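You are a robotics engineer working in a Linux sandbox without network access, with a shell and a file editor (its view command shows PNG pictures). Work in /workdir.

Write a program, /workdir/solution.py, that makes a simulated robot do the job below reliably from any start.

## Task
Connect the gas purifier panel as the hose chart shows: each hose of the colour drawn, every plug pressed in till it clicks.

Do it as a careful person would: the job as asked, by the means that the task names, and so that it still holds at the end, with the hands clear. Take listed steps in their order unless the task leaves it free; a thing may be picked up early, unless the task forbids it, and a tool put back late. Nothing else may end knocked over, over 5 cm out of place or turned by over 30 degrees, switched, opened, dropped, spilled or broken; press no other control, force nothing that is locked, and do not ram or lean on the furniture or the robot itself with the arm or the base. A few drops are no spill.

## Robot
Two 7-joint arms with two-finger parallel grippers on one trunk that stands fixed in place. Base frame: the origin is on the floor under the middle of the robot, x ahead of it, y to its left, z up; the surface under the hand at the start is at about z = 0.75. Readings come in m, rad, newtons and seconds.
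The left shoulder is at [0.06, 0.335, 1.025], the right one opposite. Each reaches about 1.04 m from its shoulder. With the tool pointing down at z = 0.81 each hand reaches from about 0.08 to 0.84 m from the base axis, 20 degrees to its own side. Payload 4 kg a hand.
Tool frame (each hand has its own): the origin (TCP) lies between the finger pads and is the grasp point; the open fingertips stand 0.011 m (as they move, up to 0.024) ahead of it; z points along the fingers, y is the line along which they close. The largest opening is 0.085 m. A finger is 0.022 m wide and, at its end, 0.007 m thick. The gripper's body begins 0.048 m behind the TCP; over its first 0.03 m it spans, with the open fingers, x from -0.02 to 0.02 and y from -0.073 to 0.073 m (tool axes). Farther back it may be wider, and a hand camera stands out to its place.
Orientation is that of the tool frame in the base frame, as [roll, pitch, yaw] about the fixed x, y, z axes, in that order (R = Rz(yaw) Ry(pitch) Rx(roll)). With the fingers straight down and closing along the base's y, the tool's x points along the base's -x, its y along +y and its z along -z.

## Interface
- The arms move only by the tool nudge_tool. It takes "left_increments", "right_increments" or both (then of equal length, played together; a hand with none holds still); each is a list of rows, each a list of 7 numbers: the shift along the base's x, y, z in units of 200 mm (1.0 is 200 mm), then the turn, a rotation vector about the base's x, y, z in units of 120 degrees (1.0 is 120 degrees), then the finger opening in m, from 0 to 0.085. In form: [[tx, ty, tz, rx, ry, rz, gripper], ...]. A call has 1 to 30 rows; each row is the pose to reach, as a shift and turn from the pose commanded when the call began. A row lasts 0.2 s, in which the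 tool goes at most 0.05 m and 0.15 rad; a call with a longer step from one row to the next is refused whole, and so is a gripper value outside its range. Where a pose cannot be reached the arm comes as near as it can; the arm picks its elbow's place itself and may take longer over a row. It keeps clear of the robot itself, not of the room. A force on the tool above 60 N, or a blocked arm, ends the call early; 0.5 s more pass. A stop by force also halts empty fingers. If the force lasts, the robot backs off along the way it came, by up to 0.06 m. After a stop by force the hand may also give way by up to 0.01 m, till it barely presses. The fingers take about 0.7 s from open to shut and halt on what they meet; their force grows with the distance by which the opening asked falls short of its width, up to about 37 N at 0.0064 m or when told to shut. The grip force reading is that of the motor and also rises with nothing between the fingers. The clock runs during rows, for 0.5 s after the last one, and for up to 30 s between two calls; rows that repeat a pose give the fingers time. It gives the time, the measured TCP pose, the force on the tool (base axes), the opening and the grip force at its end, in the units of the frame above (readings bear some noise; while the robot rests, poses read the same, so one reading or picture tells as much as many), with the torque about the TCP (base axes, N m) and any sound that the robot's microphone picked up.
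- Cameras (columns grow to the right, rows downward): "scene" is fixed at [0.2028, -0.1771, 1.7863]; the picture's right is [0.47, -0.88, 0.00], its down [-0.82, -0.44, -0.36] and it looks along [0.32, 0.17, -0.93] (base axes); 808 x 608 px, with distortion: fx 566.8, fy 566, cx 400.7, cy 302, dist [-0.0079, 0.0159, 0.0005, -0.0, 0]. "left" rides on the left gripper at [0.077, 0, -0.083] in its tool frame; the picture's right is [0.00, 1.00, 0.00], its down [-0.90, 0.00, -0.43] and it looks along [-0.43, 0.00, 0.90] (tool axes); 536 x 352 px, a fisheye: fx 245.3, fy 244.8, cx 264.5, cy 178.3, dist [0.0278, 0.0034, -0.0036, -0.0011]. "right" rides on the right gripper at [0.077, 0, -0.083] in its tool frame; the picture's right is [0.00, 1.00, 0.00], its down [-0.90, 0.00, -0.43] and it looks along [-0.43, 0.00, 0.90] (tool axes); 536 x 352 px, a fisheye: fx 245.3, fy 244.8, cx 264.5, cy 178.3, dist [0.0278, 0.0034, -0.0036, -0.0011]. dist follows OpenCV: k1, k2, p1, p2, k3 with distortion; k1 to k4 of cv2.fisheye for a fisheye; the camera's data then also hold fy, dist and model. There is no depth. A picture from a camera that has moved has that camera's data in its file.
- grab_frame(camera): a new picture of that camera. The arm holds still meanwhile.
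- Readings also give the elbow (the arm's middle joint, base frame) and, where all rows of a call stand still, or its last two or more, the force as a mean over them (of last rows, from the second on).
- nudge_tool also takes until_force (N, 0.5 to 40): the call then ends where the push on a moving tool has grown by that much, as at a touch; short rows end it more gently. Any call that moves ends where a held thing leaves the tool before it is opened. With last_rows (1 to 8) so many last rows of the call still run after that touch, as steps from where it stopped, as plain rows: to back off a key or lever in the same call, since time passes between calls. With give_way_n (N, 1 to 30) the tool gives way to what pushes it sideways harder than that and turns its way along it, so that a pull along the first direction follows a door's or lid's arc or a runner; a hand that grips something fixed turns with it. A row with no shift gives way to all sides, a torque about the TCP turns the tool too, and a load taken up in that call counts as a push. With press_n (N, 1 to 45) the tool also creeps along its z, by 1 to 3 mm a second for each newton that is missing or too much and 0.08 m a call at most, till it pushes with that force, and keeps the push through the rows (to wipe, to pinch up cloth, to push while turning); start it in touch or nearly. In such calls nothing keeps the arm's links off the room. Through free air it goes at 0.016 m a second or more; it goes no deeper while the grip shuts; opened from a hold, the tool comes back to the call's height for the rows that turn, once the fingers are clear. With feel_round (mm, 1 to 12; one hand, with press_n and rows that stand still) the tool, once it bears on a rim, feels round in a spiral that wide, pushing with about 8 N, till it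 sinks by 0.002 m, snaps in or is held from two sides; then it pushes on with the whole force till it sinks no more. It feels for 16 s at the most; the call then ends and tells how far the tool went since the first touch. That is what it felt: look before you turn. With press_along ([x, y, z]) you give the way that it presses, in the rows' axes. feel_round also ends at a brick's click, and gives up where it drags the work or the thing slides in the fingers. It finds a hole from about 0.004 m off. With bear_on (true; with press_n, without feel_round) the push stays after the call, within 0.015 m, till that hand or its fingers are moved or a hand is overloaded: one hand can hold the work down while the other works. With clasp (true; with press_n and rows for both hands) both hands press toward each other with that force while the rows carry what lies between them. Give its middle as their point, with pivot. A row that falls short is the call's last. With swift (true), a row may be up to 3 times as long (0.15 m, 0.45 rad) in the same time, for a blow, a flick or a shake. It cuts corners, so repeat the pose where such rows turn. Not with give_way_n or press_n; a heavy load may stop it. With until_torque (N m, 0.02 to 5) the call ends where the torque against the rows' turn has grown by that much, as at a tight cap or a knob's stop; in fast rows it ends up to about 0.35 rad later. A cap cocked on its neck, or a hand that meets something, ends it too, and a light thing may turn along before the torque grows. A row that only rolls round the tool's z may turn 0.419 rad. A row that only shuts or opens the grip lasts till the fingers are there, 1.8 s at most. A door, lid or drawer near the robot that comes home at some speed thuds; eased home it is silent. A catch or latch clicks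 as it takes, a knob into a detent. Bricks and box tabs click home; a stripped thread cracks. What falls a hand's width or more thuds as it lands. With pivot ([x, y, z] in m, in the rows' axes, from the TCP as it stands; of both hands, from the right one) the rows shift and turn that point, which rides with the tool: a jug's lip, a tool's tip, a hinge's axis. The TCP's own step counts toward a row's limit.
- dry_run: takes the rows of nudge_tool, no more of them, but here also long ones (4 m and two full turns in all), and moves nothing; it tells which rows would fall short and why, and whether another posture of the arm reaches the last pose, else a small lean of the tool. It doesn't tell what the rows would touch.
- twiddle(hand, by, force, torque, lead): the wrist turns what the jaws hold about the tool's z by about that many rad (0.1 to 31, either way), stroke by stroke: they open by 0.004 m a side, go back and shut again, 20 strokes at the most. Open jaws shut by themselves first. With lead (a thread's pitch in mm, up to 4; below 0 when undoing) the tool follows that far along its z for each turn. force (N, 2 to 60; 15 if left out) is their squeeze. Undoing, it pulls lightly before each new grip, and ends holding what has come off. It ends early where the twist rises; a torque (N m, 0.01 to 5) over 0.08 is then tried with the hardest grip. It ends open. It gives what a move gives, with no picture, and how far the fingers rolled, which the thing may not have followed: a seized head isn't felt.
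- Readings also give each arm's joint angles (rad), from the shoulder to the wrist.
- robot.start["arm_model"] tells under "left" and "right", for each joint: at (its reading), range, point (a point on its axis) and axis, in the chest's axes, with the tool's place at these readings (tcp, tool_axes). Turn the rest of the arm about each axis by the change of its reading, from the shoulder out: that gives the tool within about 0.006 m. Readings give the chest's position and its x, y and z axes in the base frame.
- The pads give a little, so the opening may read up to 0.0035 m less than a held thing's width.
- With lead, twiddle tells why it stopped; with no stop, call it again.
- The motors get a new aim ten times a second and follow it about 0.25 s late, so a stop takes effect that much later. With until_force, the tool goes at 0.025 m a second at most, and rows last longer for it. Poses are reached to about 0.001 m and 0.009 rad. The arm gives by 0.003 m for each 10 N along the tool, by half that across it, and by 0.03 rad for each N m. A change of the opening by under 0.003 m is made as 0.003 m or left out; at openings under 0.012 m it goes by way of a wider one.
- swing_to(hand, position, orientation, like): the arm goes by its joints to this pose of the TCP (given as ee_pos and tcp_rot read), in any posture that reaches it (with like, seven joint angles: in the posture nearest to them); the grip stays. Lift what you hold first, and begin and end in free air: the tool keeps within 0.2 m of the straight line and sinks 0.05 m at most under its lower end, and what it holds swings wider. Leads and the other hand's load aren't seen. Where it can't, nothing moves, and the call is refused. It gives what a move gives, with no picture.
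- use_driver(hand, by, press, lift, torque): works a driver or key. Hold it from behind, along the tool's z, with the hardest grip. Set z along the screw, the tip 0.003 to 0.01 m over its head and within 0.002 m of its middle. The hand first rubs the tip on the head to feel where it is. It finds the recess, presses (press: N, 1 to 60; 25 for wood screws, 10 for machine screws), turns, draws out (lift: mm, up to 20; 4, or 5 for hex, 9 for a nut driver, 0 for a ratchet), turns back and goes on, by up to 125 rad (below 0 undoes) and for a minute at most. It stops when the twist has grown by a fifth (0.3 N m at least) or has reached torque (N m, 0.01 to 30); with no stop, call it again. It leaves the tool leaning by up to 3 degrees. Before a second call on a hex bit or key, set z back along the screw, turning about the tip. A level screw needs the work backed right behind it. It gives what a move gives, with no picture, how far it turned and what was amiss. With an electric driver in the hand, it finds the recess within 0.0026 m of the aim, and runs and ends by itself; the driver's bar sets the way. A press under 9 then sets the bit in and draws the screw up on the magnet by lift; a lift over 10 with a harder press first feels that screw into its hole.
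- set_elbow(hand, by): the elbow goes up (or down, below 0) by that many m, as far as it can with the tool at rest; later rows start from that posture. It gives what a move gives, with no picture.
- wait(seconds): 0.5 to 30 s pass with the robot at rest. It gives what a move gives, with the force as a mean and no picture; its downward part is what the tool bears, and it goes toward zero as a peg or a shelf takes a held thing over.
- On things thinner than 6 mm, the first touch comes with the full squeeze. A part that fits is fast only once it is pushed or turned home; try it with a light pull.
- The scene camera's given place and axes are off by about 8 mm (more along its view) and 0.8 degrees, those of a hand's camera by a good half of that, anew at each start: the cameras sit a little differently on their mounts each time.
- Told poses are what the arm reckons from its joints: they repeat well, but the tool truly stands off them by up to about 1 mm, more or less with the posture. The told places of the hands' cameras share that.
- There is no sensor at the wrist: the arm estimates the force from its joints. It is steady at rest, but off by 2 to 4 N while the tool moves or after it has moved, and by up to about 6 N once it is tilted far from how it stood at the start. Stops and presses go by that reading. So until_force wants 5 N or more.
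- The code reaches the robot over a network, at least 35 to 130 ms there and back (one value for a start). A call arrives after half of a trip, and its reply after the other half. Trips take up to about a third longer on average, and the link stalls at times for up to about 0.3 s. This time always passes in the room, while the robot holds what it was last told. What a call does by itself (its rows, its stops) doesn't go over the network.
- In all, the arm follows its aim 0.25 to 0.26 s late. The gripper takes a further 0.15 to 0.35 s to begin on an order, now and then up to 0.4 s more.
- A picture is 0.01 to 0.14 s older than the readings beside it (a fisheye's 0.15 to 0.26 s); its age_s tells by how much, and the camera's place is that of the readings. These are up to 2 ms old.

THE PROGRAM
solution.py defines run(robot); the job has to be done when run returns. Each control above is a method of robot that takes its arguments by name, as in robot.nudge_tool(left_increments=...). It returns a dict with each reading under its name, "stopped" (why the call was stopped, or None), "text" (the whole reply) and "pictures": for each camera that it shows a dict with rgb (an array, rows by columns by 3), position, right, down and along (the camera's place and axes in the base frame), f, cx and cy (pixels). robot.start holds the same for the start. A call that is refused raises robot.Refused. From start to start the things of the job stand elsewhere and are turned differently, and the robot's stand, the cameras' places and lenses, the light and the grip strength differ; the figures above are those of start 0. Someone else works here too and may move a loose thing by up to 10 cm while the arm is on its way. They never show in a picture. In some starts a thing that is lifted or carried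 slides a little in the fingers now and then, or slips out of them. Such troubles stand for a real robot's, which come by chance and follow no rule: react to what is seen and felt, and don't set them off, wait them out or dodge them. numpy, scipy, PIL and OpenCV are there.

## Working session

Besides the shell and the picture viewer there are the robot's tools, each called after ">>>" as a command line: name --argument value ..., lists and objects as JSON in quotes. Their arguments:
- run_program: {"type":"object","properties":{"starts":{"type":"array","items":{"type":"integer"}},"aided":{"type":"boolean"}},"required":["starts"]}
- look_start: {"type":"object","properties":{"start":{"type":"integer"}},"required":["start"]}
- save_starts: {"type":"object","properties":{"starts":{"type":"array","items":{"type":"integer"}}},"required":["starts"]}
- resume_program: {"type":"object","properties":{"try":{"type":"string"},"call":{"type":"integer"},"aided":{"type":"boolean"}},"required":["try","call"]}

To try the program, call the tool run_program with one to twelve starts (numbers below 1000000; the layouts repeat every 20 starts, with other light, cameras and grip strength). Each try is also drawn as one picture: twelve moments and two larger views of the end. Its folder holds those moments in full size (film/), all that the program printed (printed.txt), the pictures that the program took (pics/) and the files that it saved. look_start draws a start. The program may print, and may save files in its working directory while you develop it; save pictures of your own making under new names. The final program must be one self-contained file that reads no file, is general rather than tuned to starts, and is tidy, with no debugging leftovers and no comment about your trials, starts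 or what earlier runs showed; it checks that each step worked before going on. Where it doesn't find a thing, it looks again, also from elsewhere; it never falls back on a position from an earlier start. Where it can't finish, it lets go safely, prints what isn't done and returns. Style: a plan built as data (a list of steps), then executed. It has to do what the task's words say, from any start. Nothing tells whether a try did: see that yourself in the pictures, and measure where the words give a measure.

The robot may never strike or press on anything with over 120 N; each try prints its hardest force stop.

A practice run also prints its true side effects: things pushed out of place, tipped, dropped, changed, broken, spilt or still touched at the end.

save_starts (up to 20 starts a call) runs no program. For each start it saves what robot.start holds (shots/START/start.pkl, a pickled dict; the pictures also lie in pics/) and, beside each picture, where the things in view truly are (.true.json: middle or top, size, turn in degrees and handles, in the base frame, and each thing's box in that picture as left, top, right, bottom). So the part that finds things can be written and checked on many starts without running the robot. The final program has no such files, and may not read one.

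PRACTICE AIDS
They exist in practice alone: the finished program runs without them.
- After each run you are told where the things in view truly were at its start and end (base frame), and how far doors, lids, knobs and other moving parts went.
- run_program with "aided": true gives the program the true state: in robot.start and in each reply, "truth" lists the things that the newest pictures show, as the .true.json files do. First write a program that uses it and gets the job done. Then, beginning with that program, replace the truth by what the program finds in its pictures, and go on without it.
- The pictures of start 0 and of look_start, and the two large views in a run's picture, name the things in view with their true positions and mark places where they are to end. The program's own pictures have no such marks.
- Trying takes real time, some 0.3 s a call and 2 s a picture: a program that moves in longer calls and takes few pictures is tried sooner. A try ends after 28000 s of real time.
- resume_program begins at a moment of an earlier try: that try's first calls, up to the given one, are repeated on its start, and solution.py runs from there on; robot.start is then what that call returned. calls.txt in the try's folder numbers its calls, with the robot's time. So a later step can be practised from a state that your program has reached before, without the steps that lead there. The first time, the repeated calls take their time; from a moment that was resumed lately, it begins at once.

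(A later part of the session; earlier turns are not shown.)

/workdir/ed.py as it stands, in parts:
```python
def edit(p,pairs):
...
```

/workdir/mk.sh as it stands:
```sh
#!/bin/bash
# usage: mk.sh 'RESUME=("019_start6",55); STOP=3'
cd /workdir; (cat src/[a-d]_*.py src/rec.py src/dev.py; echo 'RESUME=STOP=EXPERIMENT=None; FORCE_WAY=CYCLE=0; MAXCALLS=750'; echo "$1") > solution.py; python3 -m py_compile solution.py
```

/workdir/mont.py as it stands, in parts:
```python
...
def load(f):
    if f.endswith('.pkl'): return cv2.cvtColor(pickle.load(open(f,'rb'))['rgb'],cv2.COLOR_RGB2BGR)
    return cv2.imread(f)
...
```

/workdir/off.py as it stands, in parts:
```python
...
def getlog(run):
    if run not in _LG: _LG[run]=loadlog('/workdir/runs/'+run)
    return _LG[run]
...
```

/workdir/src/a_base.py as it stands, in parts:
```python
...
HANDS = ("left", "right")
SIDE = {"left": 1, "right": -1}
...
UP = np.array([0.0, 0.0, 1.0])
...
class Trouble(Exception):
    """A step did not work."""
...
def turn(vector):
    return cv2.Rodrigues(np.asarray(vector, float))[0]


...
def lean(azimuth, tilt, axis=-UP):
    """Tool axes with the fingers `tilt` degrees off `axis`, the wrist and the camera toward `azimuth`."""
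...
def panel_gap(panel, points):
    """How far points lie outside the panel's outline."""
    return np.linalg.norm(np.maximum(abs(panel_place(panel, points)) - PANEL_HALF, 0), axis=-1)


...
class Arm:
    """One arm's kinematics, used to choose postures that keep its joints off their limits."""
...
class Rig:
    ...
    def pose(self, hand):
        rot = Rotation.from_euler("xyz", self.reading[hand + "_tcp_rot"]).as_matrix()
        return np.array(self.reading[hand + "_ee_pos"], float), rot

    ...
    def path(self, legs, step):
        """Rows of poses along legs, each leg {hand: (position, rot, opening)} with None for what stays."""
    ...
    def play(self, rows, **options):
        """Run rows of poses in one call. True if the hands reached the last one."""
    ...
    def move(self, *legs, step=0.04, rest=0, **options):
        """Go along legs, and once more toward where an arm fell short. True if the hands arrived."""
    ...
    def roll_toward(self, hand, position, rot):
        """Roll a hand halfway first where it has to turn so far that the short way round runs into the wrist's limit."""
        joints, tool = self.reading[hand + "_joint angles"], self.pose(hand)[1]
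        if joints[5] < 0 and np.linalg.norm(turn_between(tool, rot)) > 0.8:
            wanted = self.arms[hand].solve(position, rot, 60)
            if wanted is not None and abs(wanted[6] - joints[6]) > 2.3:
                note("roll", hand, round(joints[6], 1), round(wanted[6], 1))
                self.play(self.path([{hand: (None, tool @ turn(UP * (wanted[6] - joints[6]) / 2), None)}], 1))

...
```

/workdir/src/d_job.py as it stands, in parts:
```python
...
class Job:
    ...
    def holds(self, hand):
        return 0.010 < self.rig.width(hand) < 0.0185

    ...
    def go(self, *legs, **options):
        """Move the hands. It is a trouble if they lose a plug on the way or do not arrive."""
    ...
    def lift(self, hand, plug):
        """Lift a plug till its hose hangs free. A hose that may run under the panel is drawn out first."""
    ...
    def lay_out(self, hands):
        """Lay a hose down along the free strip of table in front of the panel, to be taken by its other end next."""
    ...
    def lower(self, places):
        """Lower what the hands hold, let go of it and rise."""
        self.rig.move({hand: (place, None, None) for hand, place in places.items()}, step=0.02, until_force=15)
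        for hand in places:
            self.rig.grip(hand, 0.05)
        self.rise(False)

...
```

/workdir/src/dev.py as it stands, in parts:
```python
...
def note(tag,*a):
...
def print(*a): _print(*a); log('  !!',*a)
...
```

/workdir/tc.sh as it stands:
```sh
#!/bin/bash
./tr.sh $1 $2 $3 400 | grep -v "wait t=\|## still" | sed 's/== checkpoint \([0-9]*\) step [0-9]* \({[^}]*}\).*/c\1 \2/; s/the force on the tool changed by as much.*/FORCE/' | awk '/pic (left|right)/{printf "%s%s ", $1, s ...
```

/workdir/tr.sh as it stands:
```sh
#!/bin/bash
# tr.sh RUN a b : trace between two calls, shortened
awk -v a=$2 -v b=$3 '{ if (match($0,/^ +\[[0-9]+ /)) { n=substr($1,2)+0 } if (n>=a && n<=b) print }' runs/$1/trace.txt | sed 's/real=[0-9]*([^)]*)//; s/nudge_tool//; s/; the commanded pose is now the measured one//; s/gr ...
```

```bash
cd /workdir; ./tc.sh 033_start74 333 358 210; grep "checkpoint" runs/033_start74/trace.txt | sed -n '/checkpoint 340/,/checkpoint 40/p' | cut -c1-200 | head -16; python3 ev.py 033_start74 383 480 | cut -c1-600 | head -8; echo; python3 ev.py 033_start34 290 1200 | awk '/step 10/,/step 12/' | cut -c1-420 | awk '{k=$0; gsub(/[0-9]/,"",k); if (k!=p) print; p=k}' | head -12
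```

```text
[333  t=536.0  l:[0.397, 0.275, 0.978] w=0.0283 F=[1.2, 1.3, -2.1]  ]
==== step 9 connect ['blue', 'AIR', 'DUST IN']
==== step 10 connect ['blue', 'DUST OUT', 'FLAME']
c333 {'left': None, 'right': None}
[334  t=539.1  l:[0.441, 0.228, 1.02] w=0.0504 F=[-0.9, 1.3, 0.7] r:[0.382, -0.056, 0.866] w=0.0504 F=[-1.6, -0.9, -0.9]  ]
[335r ## lying [0.351, -0.053, 0.757] tilt 89.9 [0.95]   -172 -164
[336  t=540.7  r:[0.351, -0.053, 0.82] w=0.0231 F=[-0.3, -0.1, -0.3]  ]
[337  t=543.0  r:[0.351, -0.053, 0.775] w=0.0231 F=[0.5, 0.3, 0.7]  ]
[338  t=544.4  r:[0.351, -0.053, 0.775] w=0.0147 F=[0.5, 0.2, 0.6]  ]
[339  t=546.4  r:[0.29, -0.062, 0.976] w=0.0147 F=[-1.6, -0.9, -2.5]  ]
[340  t=549.4  r:[0.432, -0.061, 1.229] w=0.0147 F=[-1.7, -1.3, -0.8]  ]
c340 {'left': None, 'right': 'askew'}
[341  t=552.5  l:[0.56, 0.043, 1.036] w=0.0504 F=[1.0, 1.5, -1.0] r:[0.404, -0.062, 1.23] w=0.0147 F=[1.4, -1.1, -0.4]  ]
[343l [345l [346r [347  t=561.2  l:[0.56, 0.043, 1.035] w=0.0504 F=[1.8, 0.6, 0.2] r:[0.374, -0.023, 1.185] w=0.0147 F=[-1.1, -2.1, 1.1]  ]
[349l [351l [352r ## hanging0 [0.429, 0.007, 0.984] tilt 56.8 [1.0, 0.93]   -82 0.0
## roll right -0.4 -2.8
[353  t=571.2  r:[0.374, -0.023, 1.185] w=0.0147 F=[-1.4, -0.4, -0.3]  ]
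[354  t=575.3  l:[0.561, 0.148, 1.035] w=0.0504 F=[0.2, 1.1, -1.6] r:[0.462, 0.054, 1.186] w=0.0147 F=[0.8, -1.3, 0.3] ['right hand out of reach, approached as far as the arm can: row 17 (row 17: joint 7 at its
[355  t=576.3  l:[0.56, 0.078, 1.034] w=0.0504 F=[0.4, -0.2, 0.1] r:[0.463, 0.054, 1.186] w=0.0147 F=[-0.1, -2.7, -1.4] ['right hand out of reach, approached as far as the arm can: row 2 (row 2: joint 6, 7 at i
!! DUST OUT to FLAME: a hand did not get to its place (out of reach)
c355 {'left': None, 'right': 'askew'}
## roll right 3.1 -0.0
[356  t=577.0  r:[0.463, 0.053, 1.186] w=0.0147 F=[0.1, -0.8, -1.4] ['right hand out of reach, approached as far as the arm can: row 1 (row 1: joint 6, 7 at its end (1 is at the shoulder); short by 0.0 m and 0.
[357  t=577.8  l:[0.56, 0.081, 1.034] w=0.0504 F=[1.7, 0.1, -1.2] r:[0.462, 0.053, 1.186] w=0.0147 F=[-1.8, -0.3, -2.0] ['right hand out of reach, approached as far as the arm can: row 1 (row 1: joint 6, 7 at i
[358  t=578.6  l:[0.56, 0.08, 1.034] w=0.0504 F=[1.3, 1.5, -1.4] r:[0.461, 0.052, 1.186] w=0.0147 F=[-0.4, 0.2, -0.3] ['right hand out of reach, approached as far as the arm can: row 1 (row 1: joint 6, 7 at its
!! DUST OUT to FLAME: a hand did not get to its place (out of reach)
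c358 {'left': None, 'right': 'askew'}
## roll right 3.1 -0.0
== checkpoint 340 step 10 {'left': None, 'right': 'askew'} 8 [[-1.0, 0.6, -1.8, 2.0, -2.3, -1.1, -0.5], [-0.4, 0.6, -1.9, 1.3, -2.3, -1.6, -0.4]]
== checkpoint 355 step 10 {'left': None, 'right': 'askew'} 8 [[-0.5, 1.2, -1.9, 1.4, -2.2, -1.3, 0.6], [0.2, 1.1, -2.4, 1.2, -1.5, -2.0, 3.1]]
== checkpoint 358 step 10 {'left': None, 'right': 'askew'} 8 [[-0.5, 1.2, -1.9, 1.4, -2.2, -1.3, 0.6], [0.2, 1.1, -2.4, 1.2, -1.5, -2.0, 3.1]]
== checkpoint 361 step 10 {'left': None, 'right': 'askew'} 8 [[-0.5, 1.2, -1.9, 1.4, -2.2, -1.3, 0.6], [0.2, 1.1, -2.4, 1.2, -1.5, -2.0, 3.1]]
== checkpoint 364 step 10 {'left': None, 'right': 'askew'} 8 [[-0.5, 1.2, -1.9, 1.4, -2.2, -1.3, 0.6], [0.2, 1.1, -2.4, 1.2, -1.5, -2.0, 3.1]]
== checkpoint 367 step 10 {'left': None, 'right': 'askew'} 8 [[-0.5, 1.2, -1.9, 1.4, -2.3, -1.3, 0.6], [0.2, 1.1, -2.4, 1.3, -1.5, -2.1, 3.1]]
== checkpoint 370 step 10 {'left': None, 'right': 'askew'} 8 [[-0.5, 1.2, -1.9, 1.4, -2.3, -1.3, 0.6], [0.2, 1.1, -2.4, 1.3, -1.5, -2.0, 3.1]]
== checkpoint 373 step 10 {'left': None, 'right': 'askew'} 8 [[-0.5, 1.2, -1.9, 1.4, -2.3, -1.3, 0.6], [0.2, 1.1, -2.4, 1.3, -1.5, -2.0, 3.1]]
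== checkpoint 376 step 10 {'left': None, 'right': 'askew'} 8 [[-0.5, 1.2, -1.9, 1.4, -2.3, -1.3, 0.6], [0.2, 1.1, -2.4, 1.3, -1.5, -2.0, 3.1]]
== checkpoint 379 step 10 {'left': None, 'right': 'askew'} 8 [[-0.5, 1.2, -1.9, 1.4, -2.3, -1.3, 0.6], [0.2, 1.2, -2.4, 1.4, -1.5, -2.0, 3.1]]
== checkpoint 389 step 11 {'left': None, 'right': None} 8 [[-0.5, 1.2, -1.9, 1.4, -2.3, -1.3, 0.6], [-0.3, 1.2, -2.2, 2.3, -1.8, -1.5, 2.6]]
== checkpoint 392 step 11 {'left': None, 'right': None} 8 [[-0.6, 1.2, -1.8, 1.6, -2.2, -1.2, 0.3], [0.0, 1.5, -2.5, 2.3, -1.8, -2.0, 3.1]]
== checkpoint 410 step 11 {'left': None, 'right': 'askew'} 8 [[-1.0, 0.6, -1.8, 2.0, -2.3, -1.1, -0.5], [1.8, -0.2, 1.2, 1.4, -3.1, -1.4, 0.3]]
== checkpoint 433 step 11 {'left': 'along', 'right': 'askew'} 8 [[-0.5, 1.1, -2.0, 1.9, -2.0, -1.1, -0.2], [2.2, -0.6, 1.2, 1.6, -2.6, -1.3, 0.1]]
== checkpoint 436 step 11 {'left': 'along', 'right': None} 8 [[-0.4, 0.7, -2.1, 1.4, -2.3, -1.5, -0.2], [2.2, -0.8, 1.2, 1.9, -2.5, -1.1, 0.2]]
== checkpoint 459 step 11 {'left': 'along', 'right': None} 8 [[-0.5, 0.7, -2.1, 1.4, -2.3, -1.5, -0.2], [-0.7, 1.3, -1.9, 1.8, -2.3, -1.2, 0.1]]
383:right (row 1: joint 6, 7 at its end ; short by 0.001 m and 0.14 rad)'] ] 384:right (row 1: joint 6, 7 at its end ; short by 0.006 m and 0.14 rad)'] ] 385:right (row 1: joint 6, 7 at its end ; short by 0.006 m and 0.14 rad)'] ] 386:right (row 21: joint 4 at its end ; short by 0.02 m and 0.0 rad)'] ] 387:right (row 1: joint 4 at its end ; short by 0.019 m and 0.0 rad)'] ] 
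step 11 connect [blue, DUST OUT, FLAME] 
 c389 -- 390:right (row 6: joint 6, 7 at its end ; short by 0.002 m and 0.175 rad)'] ] 391:right (row 1: joint 6, 7 at its end ; short by 0.008 m and 0.122 rad)'] ] 392:right (row 1: joint 6, 7 at its end ; short by 0.013 m and 0.122 rad)'] ]  !!a hand did not get to its place (out of reach 
 c392 -- untwist 393:right (row 1: joint 6, 7 at its end ; short by 0.001 m and 0.122 rad)'] ] 394:right (row 1: joint 6, 7 at its end ; short by 0.017 m and 0.122 rad)'] ] 395:right (row 1: joint 6, 7 at its end ; short by 0.017 m and 0.122 rad)'] ] 398l 399r 401l 402r 405r l[0.379,-0.097,0.757] t90/? 
 c410 -s 413l 415l 416r 418l 421l 423l 424r h[0.427,0.021,0.984] t40/? 427l h2[0.427,0.022,0.985] t39/? held 
 c433 ls 
 c436 l- untwist 432l 441r 443r 445r 447r 449r 451r 452l h[0.446,0.02,0.99] t16/? 455r h2[0.447,0.018,0.992] t18/? 457r 458l !!the blue plug gave way to the hand 
 c459 l- 462r 464r 465l h[0.444,0.022,0.99] t15/? 468r h2[0.445,0.021,0.991] t16/? held 

step 10 connect [blue, DUST OUT, FLAME] 
 c298 -- 300r l[0.381,-0.057,0.757] t90/? 
 c305 -s 308l 310l 311r 314l 316l 317r 320l 322l 323r 326l 328l 329r 332l 334l 335r 339l h2[0.427,0.009,0.982] t56/? held 344:right (row 6: joint 5, 7 at its end ; short by 0.001 m and 0.105 rad)'] ] 345:right (row 1: joint 5, 7 at its end ; short by 0.011 m and 0.14 rad)'] ] 346:right (row 1: joint 5, 7 at its end ; short by 0.011 m and 0.14 rad)'] ]  !!a hand did not get to its place (out of reach 
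 c346 ss 347:right (row 1: joint 5, 7 at its end ; short by 0.0 m and 0.14 rad)'] ] 348:right (row 1: joint 5, 7 at its end ; short by 0.005 m and 0.14 rad)'] ] 349:right (row 1: joint 5, 7 at its end ; short by 0.005 m and 0.14 rad)'] ] 
 c351 -s 352:right (row 1: joint 5, 7 at its end ; short by 0.0 m and 0.14 rad)'] ] 353:right (row 1: joint 5, 7 at its end ; short by 0.005 m and 0.14 rad)'] ] 354:right (row 1: joint 5, 7 at its end ; short by 0.005 m and 0.14 rad)'] ]  !!a hand did not get to its place (out of reach 
 c375 -s 376:right (row 1: joint 5, 7 at its end ; short by 0.0 m and 0.14 rad)'] ] 377:right (row 1: joint 5, 7 at its end ; short by 0.005 m and 0.14 rad)'] ] 378:right (row 1: joint 5, 7 at its end ; short by 0.005 m and 0.14 rad)'] ]  !!a hand did not get to its place (out of reach 379:right (row 1: joint 5, 7 at its end ; short by 0.0 m and 0.14 rad)'] ] 380:right (row 1: joint 5, 7 at its end ; short by 0.008 m
step 11 connect [blue, DUST OUT, FLAME] 
 c384 -- untwist 393:right (row 10: joint 5, 7 at its end ; short by 0.018 m and 0.035 rad)'] ] 394:right (row 1: joint 5, 7 at its end ; short by 0.013 m and 0.017 rad)'] ] 387l 388r 390l 391r !!a hand did not get to its place (out of reach 
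 c395 -- untwist 396:right (row 1: joint 5, 7 at its end ; short by 0.001 m and 0.14 rad)'] ] 399r l[0.351,-0.088,0.757] t90/? 405:right (row 3: joint 6, 7 at its end ; short by 0.02 m and 0.14 rad)'] ] 406:right (row 1: joint 6, 7 at its end ; short by 0.017 m and 0.122 rad)'] ]  !!a hand did not get to its place (out of reach 407:right (row 1: joint 6, 7 at its end ; short by 0.012 m and 0.0 rad)'] ] 408:right (row
 c408 -s 409:right (row 1: joint 6, 7 at its end ; short by 0.001 m and 0.122 rad)'] ] 410:right (row 1: joint 6, 7 at its end ; short by 0.015 m and 0.14 rad)'] ] 411:right (row 1: joint 6, 7 at its end ; short by 0.015 m and 0.14 rad)'] ]  !!a hand did not get to its place (out of reach 412:right (row 1: joint 6, 7 at its end ; short by 0.018 m and 0.0 rad)'] ] 413:right (row 1: joint 6, 7 at its end ; short by 0.0
 c413 -s 414:right (row 1: joint 6, 7 at its end ; short by 0.001 m and 0.122 rad)'] ] 415:right (row 1: joint 6, 7 at its end ; short by 0.014 m and 0.14 rad)'] ] 416:right (row 1: joint 6, 
```

```bash
cd /workdir; python3 - <<'E'
from off import *
st=pickle.load(open('shots/0/start.pkl','rb'))
for h in HANDS:
    a=Arm(h,st); print(h,a.axes[6]@a.tool[:,2],a.range.tolist())
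E
grep -h "## roll" runs/03[123]*/trace.txt | sort | uniq -c | sort -rn | head -20; for s in 79 99 67 59; do python3 ev.py 033_start$s 0 1200 | grep "out of reach" | cut -c1-330 | awk '{k=$0; gsub(/[0-9]/,"",k); if (k!=p) print; p=k}' | head -3; done
```

```text
left 1.000001299999155 [[-3.05433, 3.05433], [-2.19911, 2.19911], [-3.05433, 3.05433], [0.03491, 2.53073], [-3.05433, 3.05433], [-2.04204, 2.04204], [-3.05433, 3.05433]]
right -1.0000001299999917 [[-3.05433, 3.05433], [-2.19911, 2.19911], [-3.05433, 3.05433], [0.03491, 2.53073], [-3.05433, 3.05433], [-2.04204, 2.04204], [-3.05433, 3.05433]]
     25   ## roll right 3.1 -0.0
     25   ## roll right -0.7 2.4
     16   ## roll right -3.1 -0.0
      3   ## roll right 3.1 -0.7
      2   ## roll right 3.1 0.1
      2   ## roll right -3.1 0.1
      2   ## roll right -1.6 2.4
      1   ## roll right 3.1 0.0
      1   ## roll right 2.9 -1.1
      1   ## roll right 2.6 -1.2
      1   ## roll right 1.7 -1.2
      1   ## roll right 0.4 -2.8
      1   ## roll right -3.1 -0.7
      1   ## roll right -2.5 0.3
      1   ## roll right -2.3 2.7
      1   ## roll right -0.6 2.8
      1   ## roll right -0.6 2.4
      1   ## roll right -0.5 2.5
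      1   ## roll right -0.5 2.4
      1   ## roll right -0.4 -2.8
 c17 -- 19:right (row 7: joint 4 at its end ; short by 0.006 m and 0.017 rad)'] ] 4l 5r 7l 8r 10l 11r 13l 14r 16l 17r 21r l[0.771,-0.268,0.757] t90/90 25:right (row 6: joint 4 at its end ; short by 0.012 m and 0.0 rad)'] ] 26:right (row 1: joint 4 at its end ; short by 0.01 m and 0.017 rad)'] ]  !!a hand did not get to its place
 c421 -- 423r l[0.503,-0.16,0.757] t90/? 426:right (row 1: joint 5, 7 at its end ; short by 0.01 m and 0.087 rad)'] ] 427:right (row 1: joint 5, 7 at its end ; short by 0.03 m and 0.07 rad)'] ]  !!a hand did not get to its place (out of reach 
 c427 -- untwist 428:right (row 1: joint 5, 7 at its end ; short by 0.003 m and 0.14 rad)'] ] 429:right (row 1: joint 5, 7 at its end ; short by 0.003 m and 0.14 rad)'] ] 432r l[0.504,-0.16,0.757] t90/? 435:right (row 1: joint 5, 7 at its end ; short by 0.006 m and 0.105 rad)'] ] 436:right (row 1: joint 5, 7 at its end ; short b
 c17 -- 19:right (row 7: joint 4 at its end ; short by 0.008 m and 0.017 rad)'] ] 4l 5r 7l 8r 10l 11r 13l 14r 16l 17r 21r l[0.77,-0.269,0.757] t90/90 25:right (row 6: joint 4 at its end ; short by 0.012 m and 0.0 rad)'] ] 26:right (row 1: joint 4 at its end ; short by 0.008 m and 0.0 rad)'] ]  !!a hand did not get to its place (
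 c106 -l 102r 109l 111l 112r 115l 117l 118r h[0.426,-0.006,0.963] t16/18 121l h2[0.426,-0.006,0.963] t17/18 122:left (row 2: the arm would meet the other arm; short by 0.014 m and 0.017 rad)'] ] 123:left (row 1: the arm would meet the other arm; short by 0.014 m and 0.017 rad)'] ]  !!a hand did not get to its place (out of reach
 c251 -l 247r 254l 256l 257r 260l 262l 263r h[0.434,-0.004,0.966] t16/? 266l h2[0.434,-0.004,0.966] t17/? 267:left (row 2: the arm would meet the other arm; short by 0.008 m and 0.0 rad)'] ] 268:left (row 1: the arm would meet the other arm; short by 0.012 m and 0.0 rad)'] ]  !!a hand did not get to its place (out of reach 
 c17 -- 19:right (row 8: joint 4 at its end ; short by 0.008 m and 0.017 rad)'] ] 4l 5r 7l 8r 10l 11r 13l 14r 16l 17r 21r l[0.771,-0.27,0.757] t90/90 25:right (row 6: joint 4 at its end ; short by 0.012 m and 0.0 rad)'] ] 26:right (row 1: joint 4 at its end ; short by 0.008 m and 0.0 rad)'] ]  !!a hand did not get to its place (
 c329 l- 330:left (row 4: joint 4 at its end ; short by 0.029 m and 0.087 rad)'] ] 332:left (row 1: joint 4 at its end ; short by 0.028 m and 0.087 rad)'] ]  !!a hand did not get to its place (out of reach 
 c346 l- 347:left (row 1: joint 4 at its end ; short by 0.025 m and 0.07 rad)'] ] 348:left (row 1: joint 4 at its end ; short by 0.025 m and 0.07 rad)'] ]  !!a hand did not get to its place (out of reach 349:left (row 1: joint 4 at its end ; short by 0.009 m and 0.0 rad)'] ] 351:left (row 1: joint 4 at its end ; short by 0.008 m
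```

```bash
cd /workdir; python3 ev.py 033_start63 0 1200 | grep -A1 "aslant" | cut -c1-400; grep -B14 "aslant" runs/033_start63/trace.txt | grep "##\|!!" | grep -v still | cut -c1-170; ./tc.sh 033_start67 106 140 200 | grep -v "^\[1[0-9]*[lr] $" | head -30
```

```text
 c43 l- 39l 46r 48r 49l 52r 54r 55l h[0.431,-0.047,0.965] t17/17  !!the brown plug hangs aslant 
 c55 l- 58r 60r 61l h[0.448,-0.033,0.985] t12/16 64r h2[0.448,-0.033,0.984] t15/16 held 
--
 c311 l- 307l 314r 316r 317l 320r 322r 323l h[0.431,-0.048,0.965] t18/?  !!the blue plug hangs aslant 
 c323 l- 326r 328r 329l h[0.448,-0.034,0.985] t13/? 332r h2[0.448,-0.035,0.985] t15/? held 
  ## hanging0 [0.447, -0.035, 0.984] tilt 17.8 [0.95, 0.95]  ERR [-0.8, 1.6, -0.4] ang 16.8 truetilt 16
  ## hanging [0.431, -0.047, 0.965] tilt 17.4 [1.0, 1.0]  ERR [0.4, 0.5, 0.8] ang 5.2 truetilt 17
  !! OXYGEN OUT to CARRIER: the brown plug hangs aslant
  ## hanging0 [0.447, -0.036, 0.986] tilt 17.4 [1.0, 1.0]  
  ## hanging [0.431, -0.048, 0.965] tilt 18.3 [1.0, 1.0]  
  !! DUST OUT to FLAME: the blue plug hangs aslant
[106  t=188.7  l:[0.42, 0.144, 1.065] w=0.0499 F=[2.7, -0.7, 1.7]  ]
c106 {'left': None, 'right': 'along'}
[107  t=190.7  l:[0.56, 0.019, 1.034] w=0.0499 F=[1.2, -0.8, 0.3] r:[0.414, -0.063, 1.2] w=0.0145 F=[1.0, -1.0, 0.4]  ]
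[109l [111l [112r ## hanging0 [0.447, -0.015, 0.984] tilt 17.8 [0.93, 0.98]  ERR [-2.1, 0.0, -2.6] ang 17.5 truetilt 18
[113  t=201.9  l:[0.56, 0.019, 1.035] w=0.0499 F=[1.8, 0.2, 0.2] r:[0.385, 0.024, 1.201] w=0.0145 F=[0.0, 0.1, -0.1]  ]
[115l [117l [118r ## hanging [0.426, -0.006, 0.963] tilt 16.3 [1.0, 1.0]  ERR [-1.1, 0.2, -1.4] ang 2.8 truetilt 18
[119  t=210.8  l:[0.404, 0.112, 1.016] w=0.0499 F=[0.7, 1.4, 2.6]  ]
[120  t=212.2  l:[0.417, 0.04, 0.995] w=0.0499 F=[1.1, 1.2, 1.5]  ]
[121l ## hanging2 [0.426, -0.006, 0.963] tilt 17.3 [1.0, 1.0, 0.95]  ERR [-0.6, 0.4, -1.1] ang 3.9 truetilt 18
[122  t=213.4  l:[0.419, 0.025, 0.991] w=0.0499 F=[0.2, 0.1, 1.8] ['left hand out of reach, approached as far as the arm can: row 2 (row 2: the arm would meet the other arm; short by 0.014 m and 0.017
[123  t=214.2  l:[0.419, 0.025, 0.991] w=0.0499 F=[0.3, 0.0, 1.8] ['left hand out of reach, approached as far as the arm can: row 1 (row 1: the arm would meet the other arm; short by 0.014 m and 0.017
[124  t=215.4  l:[0.402, 0.11, 1.017] w=0.0499 F=[2.8, -1.0, 2.2]  ]
!! OXYGEN IN to MOISTURE OUT: a hand did not get to its place (out of reach)
c124 {'left': None, 'right': 'along'}
[125  t=219.2  l:[0.56, 0.02, 1.035] w=0.0499 F=[1.8, 2.4, 0.4] r:[0.413, -0.063, 1.2] w=0.0145 F=[1.8, -2.5, -0.1]  ]
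[127l [129l [130r ## hanging [0.446, -0.018, 0.983] tilt 15.5 [0.93, 1.0]  ERR [-1.9, 0.4, -1.9] ang 17.9 truetilt 18
[131  t=228.7  l:[0.422, 0.103, 1.034] w=0.0499 F=[2.3, 1.0, 1.1]  ]
[132  t=230.1  l:[0.436, 0.031, 1.014] w=0.0499 F=[2.8, -0.1, 1.8]  ]
[133l ## hanging2 [0.448, -0.016, 0.985] tilt 18.3 [0.9, 0.9, 0.93]  ERR [-0.5, 1.8, -0.4] ang 2.0 truetilt 18
[134  t=232.1  l:[0.451, -0.002, 1.0] w=0.0499 F=[2.1, 1.6, 1.7]  ]
[135l [136r ## between [0.449, -0.016, 0.985] tilt 18.7 [0.98, 0.86]  ERR [-0.0, 1.4, 0.3] ang 3.5 truetilt 18 [-0.9, 0.2, -0.2]
[137  t=233.7  l:[0.451, -0.002, 1.0] w=0.0145 F=[2.1, 1.7, 1.7]  ]
## held [0.448, -0.016, 0.985] tilt 18.0 None inhand [1.5, -0.0, 20.7] 41.7 ERR [-0.1, 1.4, -0.3] ang 1.9 truetilt 18
[138l ## slide [0.448, -0.016, 0.985] tilt 18.0 None inhand [1.5, -0.0, 20.7] 41.7 ERR [-0.1, 1.4, -0.3] ang 1.9 truetilt 18 slide -0.2 far 4.3 match 0.74
[139  t=235.2  l:[0.43, 0.024, 1.025] w=0.0145 F=[1.8, -0.5, 2.1] r:[0.43, -0.135, 1.155] w=0.0145 F=[1.1, 0.0, -0.1]  ]
c139 {'left': 'along', 'right': 'along'}
[140  t=237.7  l:[0.581, 0.056, 0.941] w=0.0145 F=[2.4, 0.0, 1.4] r:[0.59, -0.111, 0.958] w=0.0145 F=[-0.6, -0.3, -0.4]  ]
```

```bash
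cd /workdir; grep -n -A8 "def hang_pose" src_v5/d_job.py; grep -n -A22 "def catch(" src_v5/d_job.py;  grep -n -A12 "def lift(" src_v5/d_job.py; for r in runs/030_*; do grep -A14 "## hanging0" $r/trace.txt | grep "## hanging" | sed 's/ERR.*ang/ang/' | cut -c1-100; done | head -24
```

```text
289:    def hang_pose(self, hand, roll=0.0, droop=None):
290-        """Where to hold a hose, turned by `roll`, so that its free plug hangs at the station, `droop` from the hand."""
291-        if droop is None:
292-            aside, below = (0.074, 0.245) if self.held[hand] is self.ASKEW else (0.051, 0.215)
293-            droop = -aside * heading(SIDE[hand] * 110) - below * UP
294-        return self.station - turn(UP * roll) @ droop, lean(SIDE[hand] * 115, 28) @ turn(-UP * roll), None
295-
296-    def watch_pose(self, hand, aside, above=0.05):
297-        return self.station + [0.13, SIDE[hand] * aside, above], lean(SIDE[hand] * 88, 40), 0.05
352:    def catch(self, colour, hand):
353-        """Take the plug that hangs from the other hand, so that its pin points out of the fingers."""
354-        rig, side = self.rig, SIDE[hand]
355-        turning, tilt = self.CATCHES[(self.missed + FORCE_WAY) % len(self.CATCHES)]
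356-        self.missed += 1
357-        views, plug = self.watch(colour, hand)
358-        if turning or not self.within_grasp(hand, plug, tilt):
359-            note("hanging0", plug)
360-            # A plug that hangs aslant is turned to lean across the hand's way, not along it.
361-            rolls = sorted(wrap(side * np.radians([190, -10]) - np.arctan2(plug.axis[1], plug.axis[0])), key=abs)
362-            views, plug = self.watch(colour, hand, np.clip(rolls[max(turning - 1, 0)], -1.7, 1.7),
363-                                     plug.place - rig.pose(OTHER[hand])[0])
364-        note("hanging", plug)
365-        if not self.within_grasp(hand, plug, tilt):
366-            raise Trouble(f"the {colour} plug hangs aslant")
367-        self.go({hand: self.watch_pose(hand, 0.13)}, {hand: self.catch_pose(hand, plug, tilt, 0.12)})
368-        rig.ease(hand)
369-        try:
370-            self.go({hand: self.catch_pose(hand, plug, tilt, 0.045)}, rest=2)
371-            plug = refit_plug(views + [rig.look(hand)], colour, plug)
372-            note("hanging2", plug)
373-            if plug.match[-1] < 0.6 or plug.match.mean() < 0.65:
374-                raise Trouble(f"the {colour} plug does not hang still")
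253:    def lift(self, hand, plug):
254-        """Lift a plug till its hose hangs free. A hose that may run under the panel is drawn out first."""
255-        position = self.rig.pose(hand)[0]
256-        way = plug.axis * -np.sign(plug.axis[0])
257-        if panel_gap(self.panel, plug.place - 0.09 * way) < 0.01 < panel_gap(self.panel, plug.place):
258-            position += way * np.clip(position[0] - 0.29, 0, 0.08)
259-        top = np.array([np.clip(position[0] + 0.02, 0.42, 0.72), position[1], 1.15])
260-        front = np.array([self.station[0], position[1], self.station[2] + 0.245])
261-        self.go({hand: (position + 0.03 * UP, None, None)}, {hand: (position + 0.15 * UP, None, None)},
262-                {hand: (top, lean(SIDE[hand] * 165, 28), None)}, {hand: (front, lean(SIDE[hand] * 130, 25), None)},
263-                step=0.035)
264-
265-    def lay_out(self, hands):
  ## hanging0 [0.437, 0.014, 0.983] tilt 18.8 [0.98, 0.93]  ang 7.1 truetilt 15
  ## hanging [0.453, 0.029, 0.968] tilt 15.4 [1.0, 0.71]  ang 21.1 truetilt 16
  ## hanging2 [0.454, 0.03, 0.969] tilt 14.3 [0.95, 0.79, 1.0]  ang 20.0 truetilt 16
  ## hanging0 [0.434, 0.019, 0.985] tilt 26.4 [1.0, 1.0]  ang 34.1 truetilt 23
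  ## hanging [0.433, 0.033, 0.945] tilt 23.5 [0.98, 0.9]  ang 24.2 truetilt 22
  ## hanging2 [0.434, 0.034, 0.946] tilt 22.4 [1.0, 0.88, 0.98]  ang 30.4 truetilt 22
  ## hanging0 [0.449, 0.01, 0.989] tilt 21.1 [0.98, 1.0]  ang 23.8 truetilt 21
  ## hanging [0.448, 0.013, 0.98] tilt 19.1 [0.9, 0.98]  ang 26.3 truetilt 20
  ## hanging2 [0.449, 0.014, 0.98] tilt 18.7 [0.88, 0.95, 1.0]  ang 26.0 truetilt 20
  ## hanging0 [0.43, -0.039, 0.985] tilt 25.0 [1.0, 1.0]  
  ## hanging [0.425, -0.021, 0.969] tilt 22.4 [1.0, 0.98]  
  ## hanging2 [0.423, -0.022, 0.968] tilt 23.2 [1.0, 0.95, 1.0]  
  ## hanging0 [0.464, -0.013, 0.984] tilt 27.3 [1.0, 1.0]  
  ## hanging [0.431, -0.034, 0.987] tilt 36.0 [0.98, 0.62]  
  ## hanging2 [0.43, -0.032, 0.987] tilt 24.6 [0.9, 0.6, 1.0]  
  ## hanging0 [0.451, 0.026, 0.991] tilt 26.3 [1.0, 0.86]  
  ## hanging [0.435, -0.017, 0.961] tilt 17.7 [1.0, 1.0]  
  ## hanging2 [0.433, -0.016, 0.959] tilt 14.6 [1.0, 0.52, 0.9]  
  ## hanging0 [0.428, 0.008, 0.985] tilt 43.7 [1.0, 0.9]  
  ## hanging [0.447, 0.001, 0.995] tilt 48.2 [1.0, 0.83]  
  ## hanging2 [0.449, 0.002, 0.997] tilt 44.5 [0.86, 0.6, 1.0]  
  ## hanging0 [0.394, 0.011, 1.003] tilt 30.0 [0.74, 0.69]  
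  ## hanging [0.447, -0.009, 0.972] tilt 53.8 [0.9, 0.67]  
  ## hanging0 [0.396, 0.014, 1.002] tilt 26.7 [0.83, 0.5]  
```

```bash
cd /workdir; python3 - <<'E'
from ed import edit
edit('src/a_base.py',[('''                self.play(self.path([{hand: (None, tool @ turn(UP * (wanted[6] - joints[6]) / 2), None)}], 1))''',
'''                half = turn(UP * SIDE[hand] * (wanted[6] - joints[6]) / 2)
                self.play(self.path([{hand: (None, tool @ half, None)}], 1))'''),
('''"""Roll a hand halfway first where it has to turn so far that the short way round runs into the wrist's limit."""''',
'''"""Roll a hand halfway first if it has to turn so far that the short way round runs into the wrist's limit."""''')])
edit('src/d_job.py',[(('    def lift(self, hand, plug):','    def lay_out('),'''    def lift(self, hand, plug):
        """Lift a plug gently till its hose hangs free. A hose that may run under the panel, or that holds back, is
        drawn out along the table first."""
        start, way = self.rig.pose(hand)[0], plug.axis * -np.sign(plug.axis[0])
        gap, gap_behind = panel_gap(self.panel, [plug.place, plug.place - 0.1 * way])
        for draw in (0.08 if gap_behind < min(UNDER, gap - 0.01) else 0.0, 0.13):
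            low = start + way * np.clip(start[0] - 0.29, 0, draw) + 0.03 * UP
            high = np.array([min(low[0], 0.73), low[1], 1.02])
            self.rig.move({hand: (low, None, None)}, {hand: (high, None, None)}, until_force=8)
            note("lifted", draw, self.rig.reading["stopped"])
            if not self.rig.reading["stopped"] or not self.holds(hand):
                break
        else:
            self.lower({hand: start + 0.02 * UP})
            raise Trouble("the hose is caught")
        top = np.array([np.clip(low[0] + 0.02, 0.42, 0.72), low[1], 1.15])
        front = np.array([self.station[0], low[1], self.station[2] + 0.245])
        self.go({hand: (top, lean(SIDE[hand] * 165, 28), None)}, {hand: (front, lean(SIDE[hand] * 130, 25), None)},
                step=0.035)

''')])
E
cat ed.py; sed -n '/def lift/,/def lay_out/p' src/d_job.py | tail -5; ./mk.sh 'MAXCALLS=200; UNDER=0.0; RESUME=("033_start59",84); STOP=5'
```

```text
def edit(p,pairs):
    s=open(p).read()
    for a,b in pairs:
        if isinstance(a,tuple):
            assert s.count(a[0])==1,a; i=s.index(a[0]); j=s.index(a[1],i); s=s[:i]+b+s[j:]
        else:
            assert s.count(a)==1,(a,s.count(a)); s=s.replace(a,b)
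    open(p,'w').write(s)
        front = np.array([self.station[0], low[1], self.station[2] + 0.245])
        self.go({hand: (top, lean(SIDE[hand] * 165, 28), None)}, {hand: (front, lean(SIDE[hand] * 130, 25), None)},
                step=0.035)

    def lay_out(self, hands):
```

>>> resume_program --try "033_start59" --call 84 --aided true

```text
start 59: the program ran to its end; ended at 302 s after 90 calls; force stops 0; side effects: none; picture: runs/034_start59/film.png
truly, at the start (base frame, m): brown gas hose middle [0.501, 0.24, 0.753]; brown hose plug middle [0.424, 0.277, 0.757], turned -102.0 degrees; brown hose plug middle [0.416, 0.238, 0.757], turned -102.0 degrees; brown gas hose middle [0.47, -0.167, 0.753]; brown hose plug middle [0.412, -0.104, 0.757], turned -124.0 degrees; brown hose plug middle [0.39, -0.138, 0.757], turned -124.0 degrees; brown gas hose middle [0.855, -0.253, 0.755]; brown hose plug middle [0.773, -0.228, 0.758], turned -93.0 degrees; brown hose plug middle [0.771, -0.269, 0.757], turned -94.0 degrees; red gas hose middle [0.695, 0.378, 0.753]; red hose plug middle [0.616, 0.41, 0.757], turned -99.0 degrees; red hose plug middle [0.61, 0.371, 0.757], turned -99.0 degrees; red gas hose middle [0.78, -0.225, 0.753]; red hose plug middle [0.697, -0.203, 0.757], turned -91.0 degrees; red hose plug middle [0.697, -0.243, 0.757], turned -92.0 degrees; blue gas hose middle [0.81, 0.343, 0.753]
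truly, at the end (base frame, m): brown gas hose middle [0.482, 0.253, 0.755]; brown hose plug middle [0.386, 0.292, 0.759], turned -98.0 degrees; brown hose plug middle [0.417, 0.23, 0.758], turned -106.0 degrees; brown gas hose middle [0.629, 0.066, 0.867]; brown hose plug middle [0.617, -0.015, 0.801], turned -2.0 degrees; brown hose plug middle [0.67, 0.141, 0.801], turned 168.0 degrees; brown gas hose middle [0.704, -0.043, 0.834]; brown hose plug middle [0.669, -0.015, 0.801], turned -109.0 degrees; brown hose plug middle [0.657, -0.087, 0.801], turned 28.0 degrees; red gas hose middle [0.695, 0.378, 0.753]; red hose plug middle [0.616, 0.41, 0.757], turned -99.0 degrees; red hose plug middle [0.61, 0.371, 0.757], turned -99.0 degrees; red gas hose middle [0.78, -0.226, 0.753]; red hose plug middle [0.697, -0.203, 0.757], turned -91.0 degrees; red hose plug middle [0.697, -0.243, 0.758], turned -92.0 degrees; blue gas hose middle [0.81, 0.343, 0.753]
OXYGEN IN to MOISTURE OUT: the hose is caught
OXYGEN IN to MOISTURE OUT: the brown plug gave way to the hand
open ['HELIUM', 'HYDROGEN', 'AIR', 'MOISTURE IN', 'DUST IN', 'CARBON IN', 'DUST OUT', 'CARBON OUT', 'FUEL', 'FLAME'] real 198
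```

```bash
cd /workdir; ./tc.sh 034_start59 0 24 250 | grep -v "^c"; python3 - <<'E'
from off import *
lg=getlog('034_start59')
for i,(n,k,r) in enumerate(lg[:14]):
    print(i,n,[(t['centre']) for t in r.get('truth') or [] if 'brown' in t['name'] and 'plug' in t['name'] and t['centre'][1]>0.15])
E
```

```text
==== step 4 connect ['brown', 'OXYGEN IN', 'MOISTURE OUT']
[1  t=152.7  l:[0.426, 0.276, 0.865] w=0.0503 F=[-0.5, -1.7, 2.6] r:[0.441, -0.157, 1.02] w=0.0503 F=[0.9, -0.3, -0.6]  ]
[2l ## lying [0.427, 0.277, 0.757] tilt 90.0 [0.98]  ERR [1.5, -0.0, 0.4] ang 0.1 truetilt 90 168 168
[3  t=154.3  l:[0.428, 0.276, 0.82] w=0.0231 F=[0.0, -0.7, 0.5]  ]
[4  t=156.8  l:[0.428, 0.277, 0.776] w=0.0231 F=[-1.7, 0.0, 1.8]  ]
[5  t=158.0  l:[0.428, 0.277, 0.776] w=0.0148 F=[-1.8, 0.1, 1.7]  ]
[6  t=163.3  l:[0.428, 0.277, 0.883] w=0.0148 F=[1.7, -0.4, -3.0] ["stopped in row 4 (left hand): FORCE
## lifted 0.0 stopped in row 4 (left hand): FORCE
[7  t=168.9  l:[0.338, 0.296, 0.825] w=0.0148 F=[4.4, -2.7, -1.4] ["stopped in row 4 (left hand): FORCE
## lifted 0.13 stopped in row 4 (left hand): FORCE
[8  t=173.3  l:[0.425, 0.278, 0.797] w=0.0148 F=[-3.4, 0.7, 2.3]  ]
[9  t=174.7  l:[0.425, 0.278, 0.797] w=0.0503 F=[-3.2, 0.8, 2.5]  ]
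[10  t=176.9  l:[0.404, 0.283, 0.98] w=0.0503 F=[-1.4, 0.7, -1.7]  ]
!! OXYGEN IN to MOISTURE OUT: the hose is caught
[11  t=180.4  l:[0.441, 0.283, 1.02] w=0.0503 F=[-2.5, -0.1, -0.7] r:[0.414, -0.106, 0.865] w=0.0503 F=[0.3, 1.4, -0.2]  ]
[12r ## lying [0.413, -0.105, 0.757] tilt 90.0 [1.0]  ERR [-0.3, -0.2, 0.4] ang 1.0 truetilt 90 145 146
[13  t=181.9  r:[0.413, -0.104, 0.82] w=0.0231 F=[0.6, -0.3, 0.8]  ]
[14  t=184.3  r:[0.413, -0.106, 0.776] w=0.0231 F=[1.0, -0.8, -0.5]  ]
[15  t=185.7  r:[0.413, -0.106, 0.776] w=0.0148 F=[2.0, -1.1, -0.4]  ]
[16  t=196.1  r:[0.413, -0.106, 1.02] w=0.0148 F=[0.6, -0.2, 0.1]  ]
## lifted 0.0 None
[17  t=199.3  r:[0.43, -0.106, 1.23] w=0.0148 F=[0.9, 1.4, -2.2]  ]
[18  t=202.4  l:[0.56, 0.066, 1.035] w=0.0503 F=[-0.2, 2.4, 0.0] r:[0.405, -0.038, 1.23] w=0.0148 F=[1.0, -1.9, -1.1]  ]
[20l [22l [23r ## hanging [0.449, 0.024, 0.988] tilt 11.9 [0.98, 1.0]  ERR [1.4, -0.6, 0.2] ang 5.9 truetilt 6
[24  t=211.8  l:[0.421, 0.149, 1.016] w=0.0503 F=[1.1, 1.2, 0.9]  ]
0 start [[0.424, 0.277, 0.757], [0.416, 0.238, 0.757]]
1 nudge_tool [[0.424, 0.277, 0.757], [0.416, 0.238, 0.757]]
2 grab_frame [[0.424, 0.277, 0.757], [0.416, 0.238, 0.757]]
3 nudge_tool [[0.424, 0.277, 0.757], [0.416, 0.238, 0.757]]
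4 nudge_tool [[0.424, 0.277, 0.757], [0.416, 0.238, 0.757]]
5 nudge_tool [[0.424, 0.278, 0.757], [0.416, 0.238, 0.757]]
6 nudge_tool [[0.425, 0.278, 0.865], [0.415, 0.235, 0.758]]
7 nudge_tool [[0.335, 0.297, 0.807], [0.417, 0.229, 0.758]]
8 nudge_tool [[0.421, 0.279, 0.779], [0.417, 0.23, 0.758]]
9 nudge_tool [[0.386, 0.292, 0.759], [0.417, 0.23, 0.758]]
10 nudge_tool [[0.386, 0.292, 0.759], [0.417, 0.23, 0.758]]
11 nudge_tool [[0.386, 0.292, 0.759], [0.417, 0.23, 0.758]]
12 grab_frame [[0.386, 0.292, 0.759], [0.417, 0.23, 0.758]]
13 nudge_tool [[0.386, 0.292, 0.759], [0.417, 0.23, 0.758]]
```

```bash
cd /workdir; python3 - <<'E'
from ed import edit
edit('src/d_job.py',[('''            self.rig.move({hand: (low, None, None)}, {hand: (high, None, None)}, until_force=8)
''','''            self.rig.move({hand: (low, None, None)}, until_force=25)
            self.rig.move({hand: (high, None, None)}, until_force=8)
''')])
E
./mk.sh 'MAXCALLS=200; UNDER=0.0; RESUME=("033_start59",84); STOP=5'
```

```text
(no output)
```

>>> resume_program --try "033_start59" --call 84 --aided true

```text
start 59: the program ran to its end; ended at 333 s after 109 calls; force stops 0; side effects: none; picture: runs/035_start59/film.png
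truly, at the start (base frame, m): brown gas hose middle [0.501, 0.24, 0.753]; brown hose plug middle [0.424, 0.277, 0.757], turned -102.0 degrees; brown hose plug middle [0.416, 0.238, 0.757], turned -102.0 degrees; brown gas hose middle [0.47, -0.167, 0.753]; brown hose plug middle [0.412, -0.104, 0.757], turned -124.0 degrees; brown hose plug middle [0.39, -0.138, 0.757], turned -124.0 degrees; brown gas hose middle [0.855, -0.253, 0.755]; brown hose plug middle [0.773, -0.228, 0.758], turned -93.0 degrees; brown hose plug middle [0.771, -0.269, 0.757], turned -94.0 degrees; red gas hose middle [0.695, 0.378, 0.753]; red hose plug middle [0.616, 0.41, 0.757], turned -99.0 degrees; red hose plug middle [0.61, 0.371, 0.757], turned -99.0 degrees; red gas hose middle [0.78, -0.225, 0.753]; red hose plug middle [0.697, -0.203, 0.757], turned -91.0 degrees; red hose plug middle [0.697, -0.243, 0.757], turned -92.0 degrees; blue gas hose middle [0.81, 0.343, 0.753]
truly, at the end (base frame, m): brown gas hose middle [0.407, 0.231, 0.758]; brown hose plug middle [0.361, 0.193, 0.761], turned -77.0 degrees; brown hose plug middle [0.39, 0.178, 0.758], turned -73.0 degrees; brown gas hose middle [0.607, 0.072, 0.869]; brown hose plug middle [0.602, -0.01, 0.801], turned 8.0 degrees; brown hose plug middle [0.636, 0.151, 0.801], turned 171.0 degrees; brown gas hose middle [0.692, -0.027, 0.834]; brown hose plug middle [0.654, -0.004, 0.801], turned -102.0 degrees; brown hose plug middle [0.651, -0.077, 0.801], turned 35.0 degrees; red gas hose middle [0.695, 0.378, 0.753]; red hose plug middle [0.616, 0.41, 0.757], turned -99.0 degrees; red hose plug middle [0.61, 0.371, 0.757], turned -99.0 degrees; red gas hose middle [0.78, -0.226, 0.753]; red hose plug middle [0.697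, -0.203, 0.757], turned -91.0 degrees; red hose plug middle [0.697, -0.243, 0.758], turned -92.0 degrees; blue gas hose middle [0.81, 0.343, 0.753]
OXYGEN IN to MOISTURE OUT: the hose is caught
OXYGEN IN to MOISTURE OUT: the brown plug gave way to the hand
OXYGEN IN to MOISTURE OUT: the brown plug gave way to the hand
open ['HELIUM', 'HYDROGEN', 'AIR', 'MOISTURE IN', 'DUST IN', 'CARBON IN', 'DUST OUT', 'CARBON OUT', 'FUEL', 'FLAME'] real 259
```

```bash
cd /workdir; ./tc.sh 035_start59 5 12 250 | grep -v "^c"; grep "## follow" runs/035_start59/trace.txt; python3 - <<'E'
from off import *
lg=getlog('035_start59')
for i,(n,k,r) in enumerate(lg[:14]):
    if i>4: print(i,n,[(t['centre']) for t in r.get('truth') or [] if 'brown' in t['name'] and 'plug' in t['name'] and (t['centre'][1]>0.15 or t['centre'][0]>0.6)])
E
```

```text
[5  t=158.0  l:[0.427, 0.277, 0.776] w=0.0148 F=[-1.9, 0.2, 1.9]  ]
[6  t=159.8  l:[0.428, 0.276, 0.806] w=0.0148 F=[-0.3, -0.4, -1.6]  ]
[7  t=164.7  l:[0.428, 0.277, 0.903] w=0.0148 F=[1.1, 0.4, -3.1] ["stopped in row 3 (left hand): FORCE
## lifted 0.0 stopped in row 3 (left hand): FORCE
[8  t=171.8  l:[0.305, 0.303, 0.807] w=0.0148 F=[9.2, -3.5, 1.0]  ]
[9 set_elbow t=174.4  l:[0.304, 0.303, 0.806] w=0.0148 F=[7.4, -2.3, -2.2]  ]
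[10  t=175.4  l:[0.302, 0.304, 0.806] w=0.0148 F=[12.8, -4.8, -2.8]  ]
[11  t=178.5  l:[0.303, 0.303, 0.856] w=0.0148 F=[4.8, -3.6, -1.2] ["stopped in row 2 (left hand): FORCE
## lifted 0.13 stopped in row 2 (left hand): FORCE
[12  t=184.7  l:[0.425, 0.278, 0.797] w=0.0148 F=[-2.6, 0.5, 0.4]  ]
  ## follow [0.57       0.064      0.79       0.10471976] 0.4425777 [0.56854928 0.06444115 0.79       0.1157034 ] [ 0.59266894  0.06300155  0.79041746 -0.00765996]
5 nudge_tool [[0.424, 0.277, 0.758], [0.416, 0.238, 0.757], [0.669, -0.015, 0.801], [0.657, -0.087, 0.801]]
6 nudge_tool [[0.425, 0.277, 0.788], [0.416, 0.238, 0.758], [0.669, -0.015, 0.801], [0.657, -0.087, 0.801]]
7 nudge_tool [[0.424, 0.277, 0.884], [0.416, 0.231, 0.758], [0.669, -0.015, 0.801], [0.657, -0.087, 0.801]]
8 nudge_tool [[0.302, 0.304, 0.788], [0.407, 0.202, 0.758], [0.663, -0.011, 0.801], [0.654, -0.083, 0.801]]
9 set_elbow [[0.301, 0.304, 0.788], [0.407, 0.203, 0.758], [0.663, -0.011, 0.801], [0.654, -0.083, 0.801]]
10 nudge_tool [[0.299, 0.305, 0.788], [0.407, 0.203, 0.758], [0.663, -0.011, 0.801], [0.654, -0.083, 0.801]]
11 nudge_tool [[0.299, 0.304, 0.837], [0.389, 0.18, 0.758], [0.654, -0.004, 0.801], [0.651, -0.077, 0.801]]
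12 nudge_tool [[0.421, 0.278, 0.779], [0.389, 0.179, 0.758], [0.654, -0.004, 0.801], [0.651, -0.077, 0.801]]
13 nudge_tool [[0.409, 0.255, 0.766], [0.389, 0.179, 0.758], [0.654, -0.004, 0.801], [0.651, -0.077, 0.801]]
```

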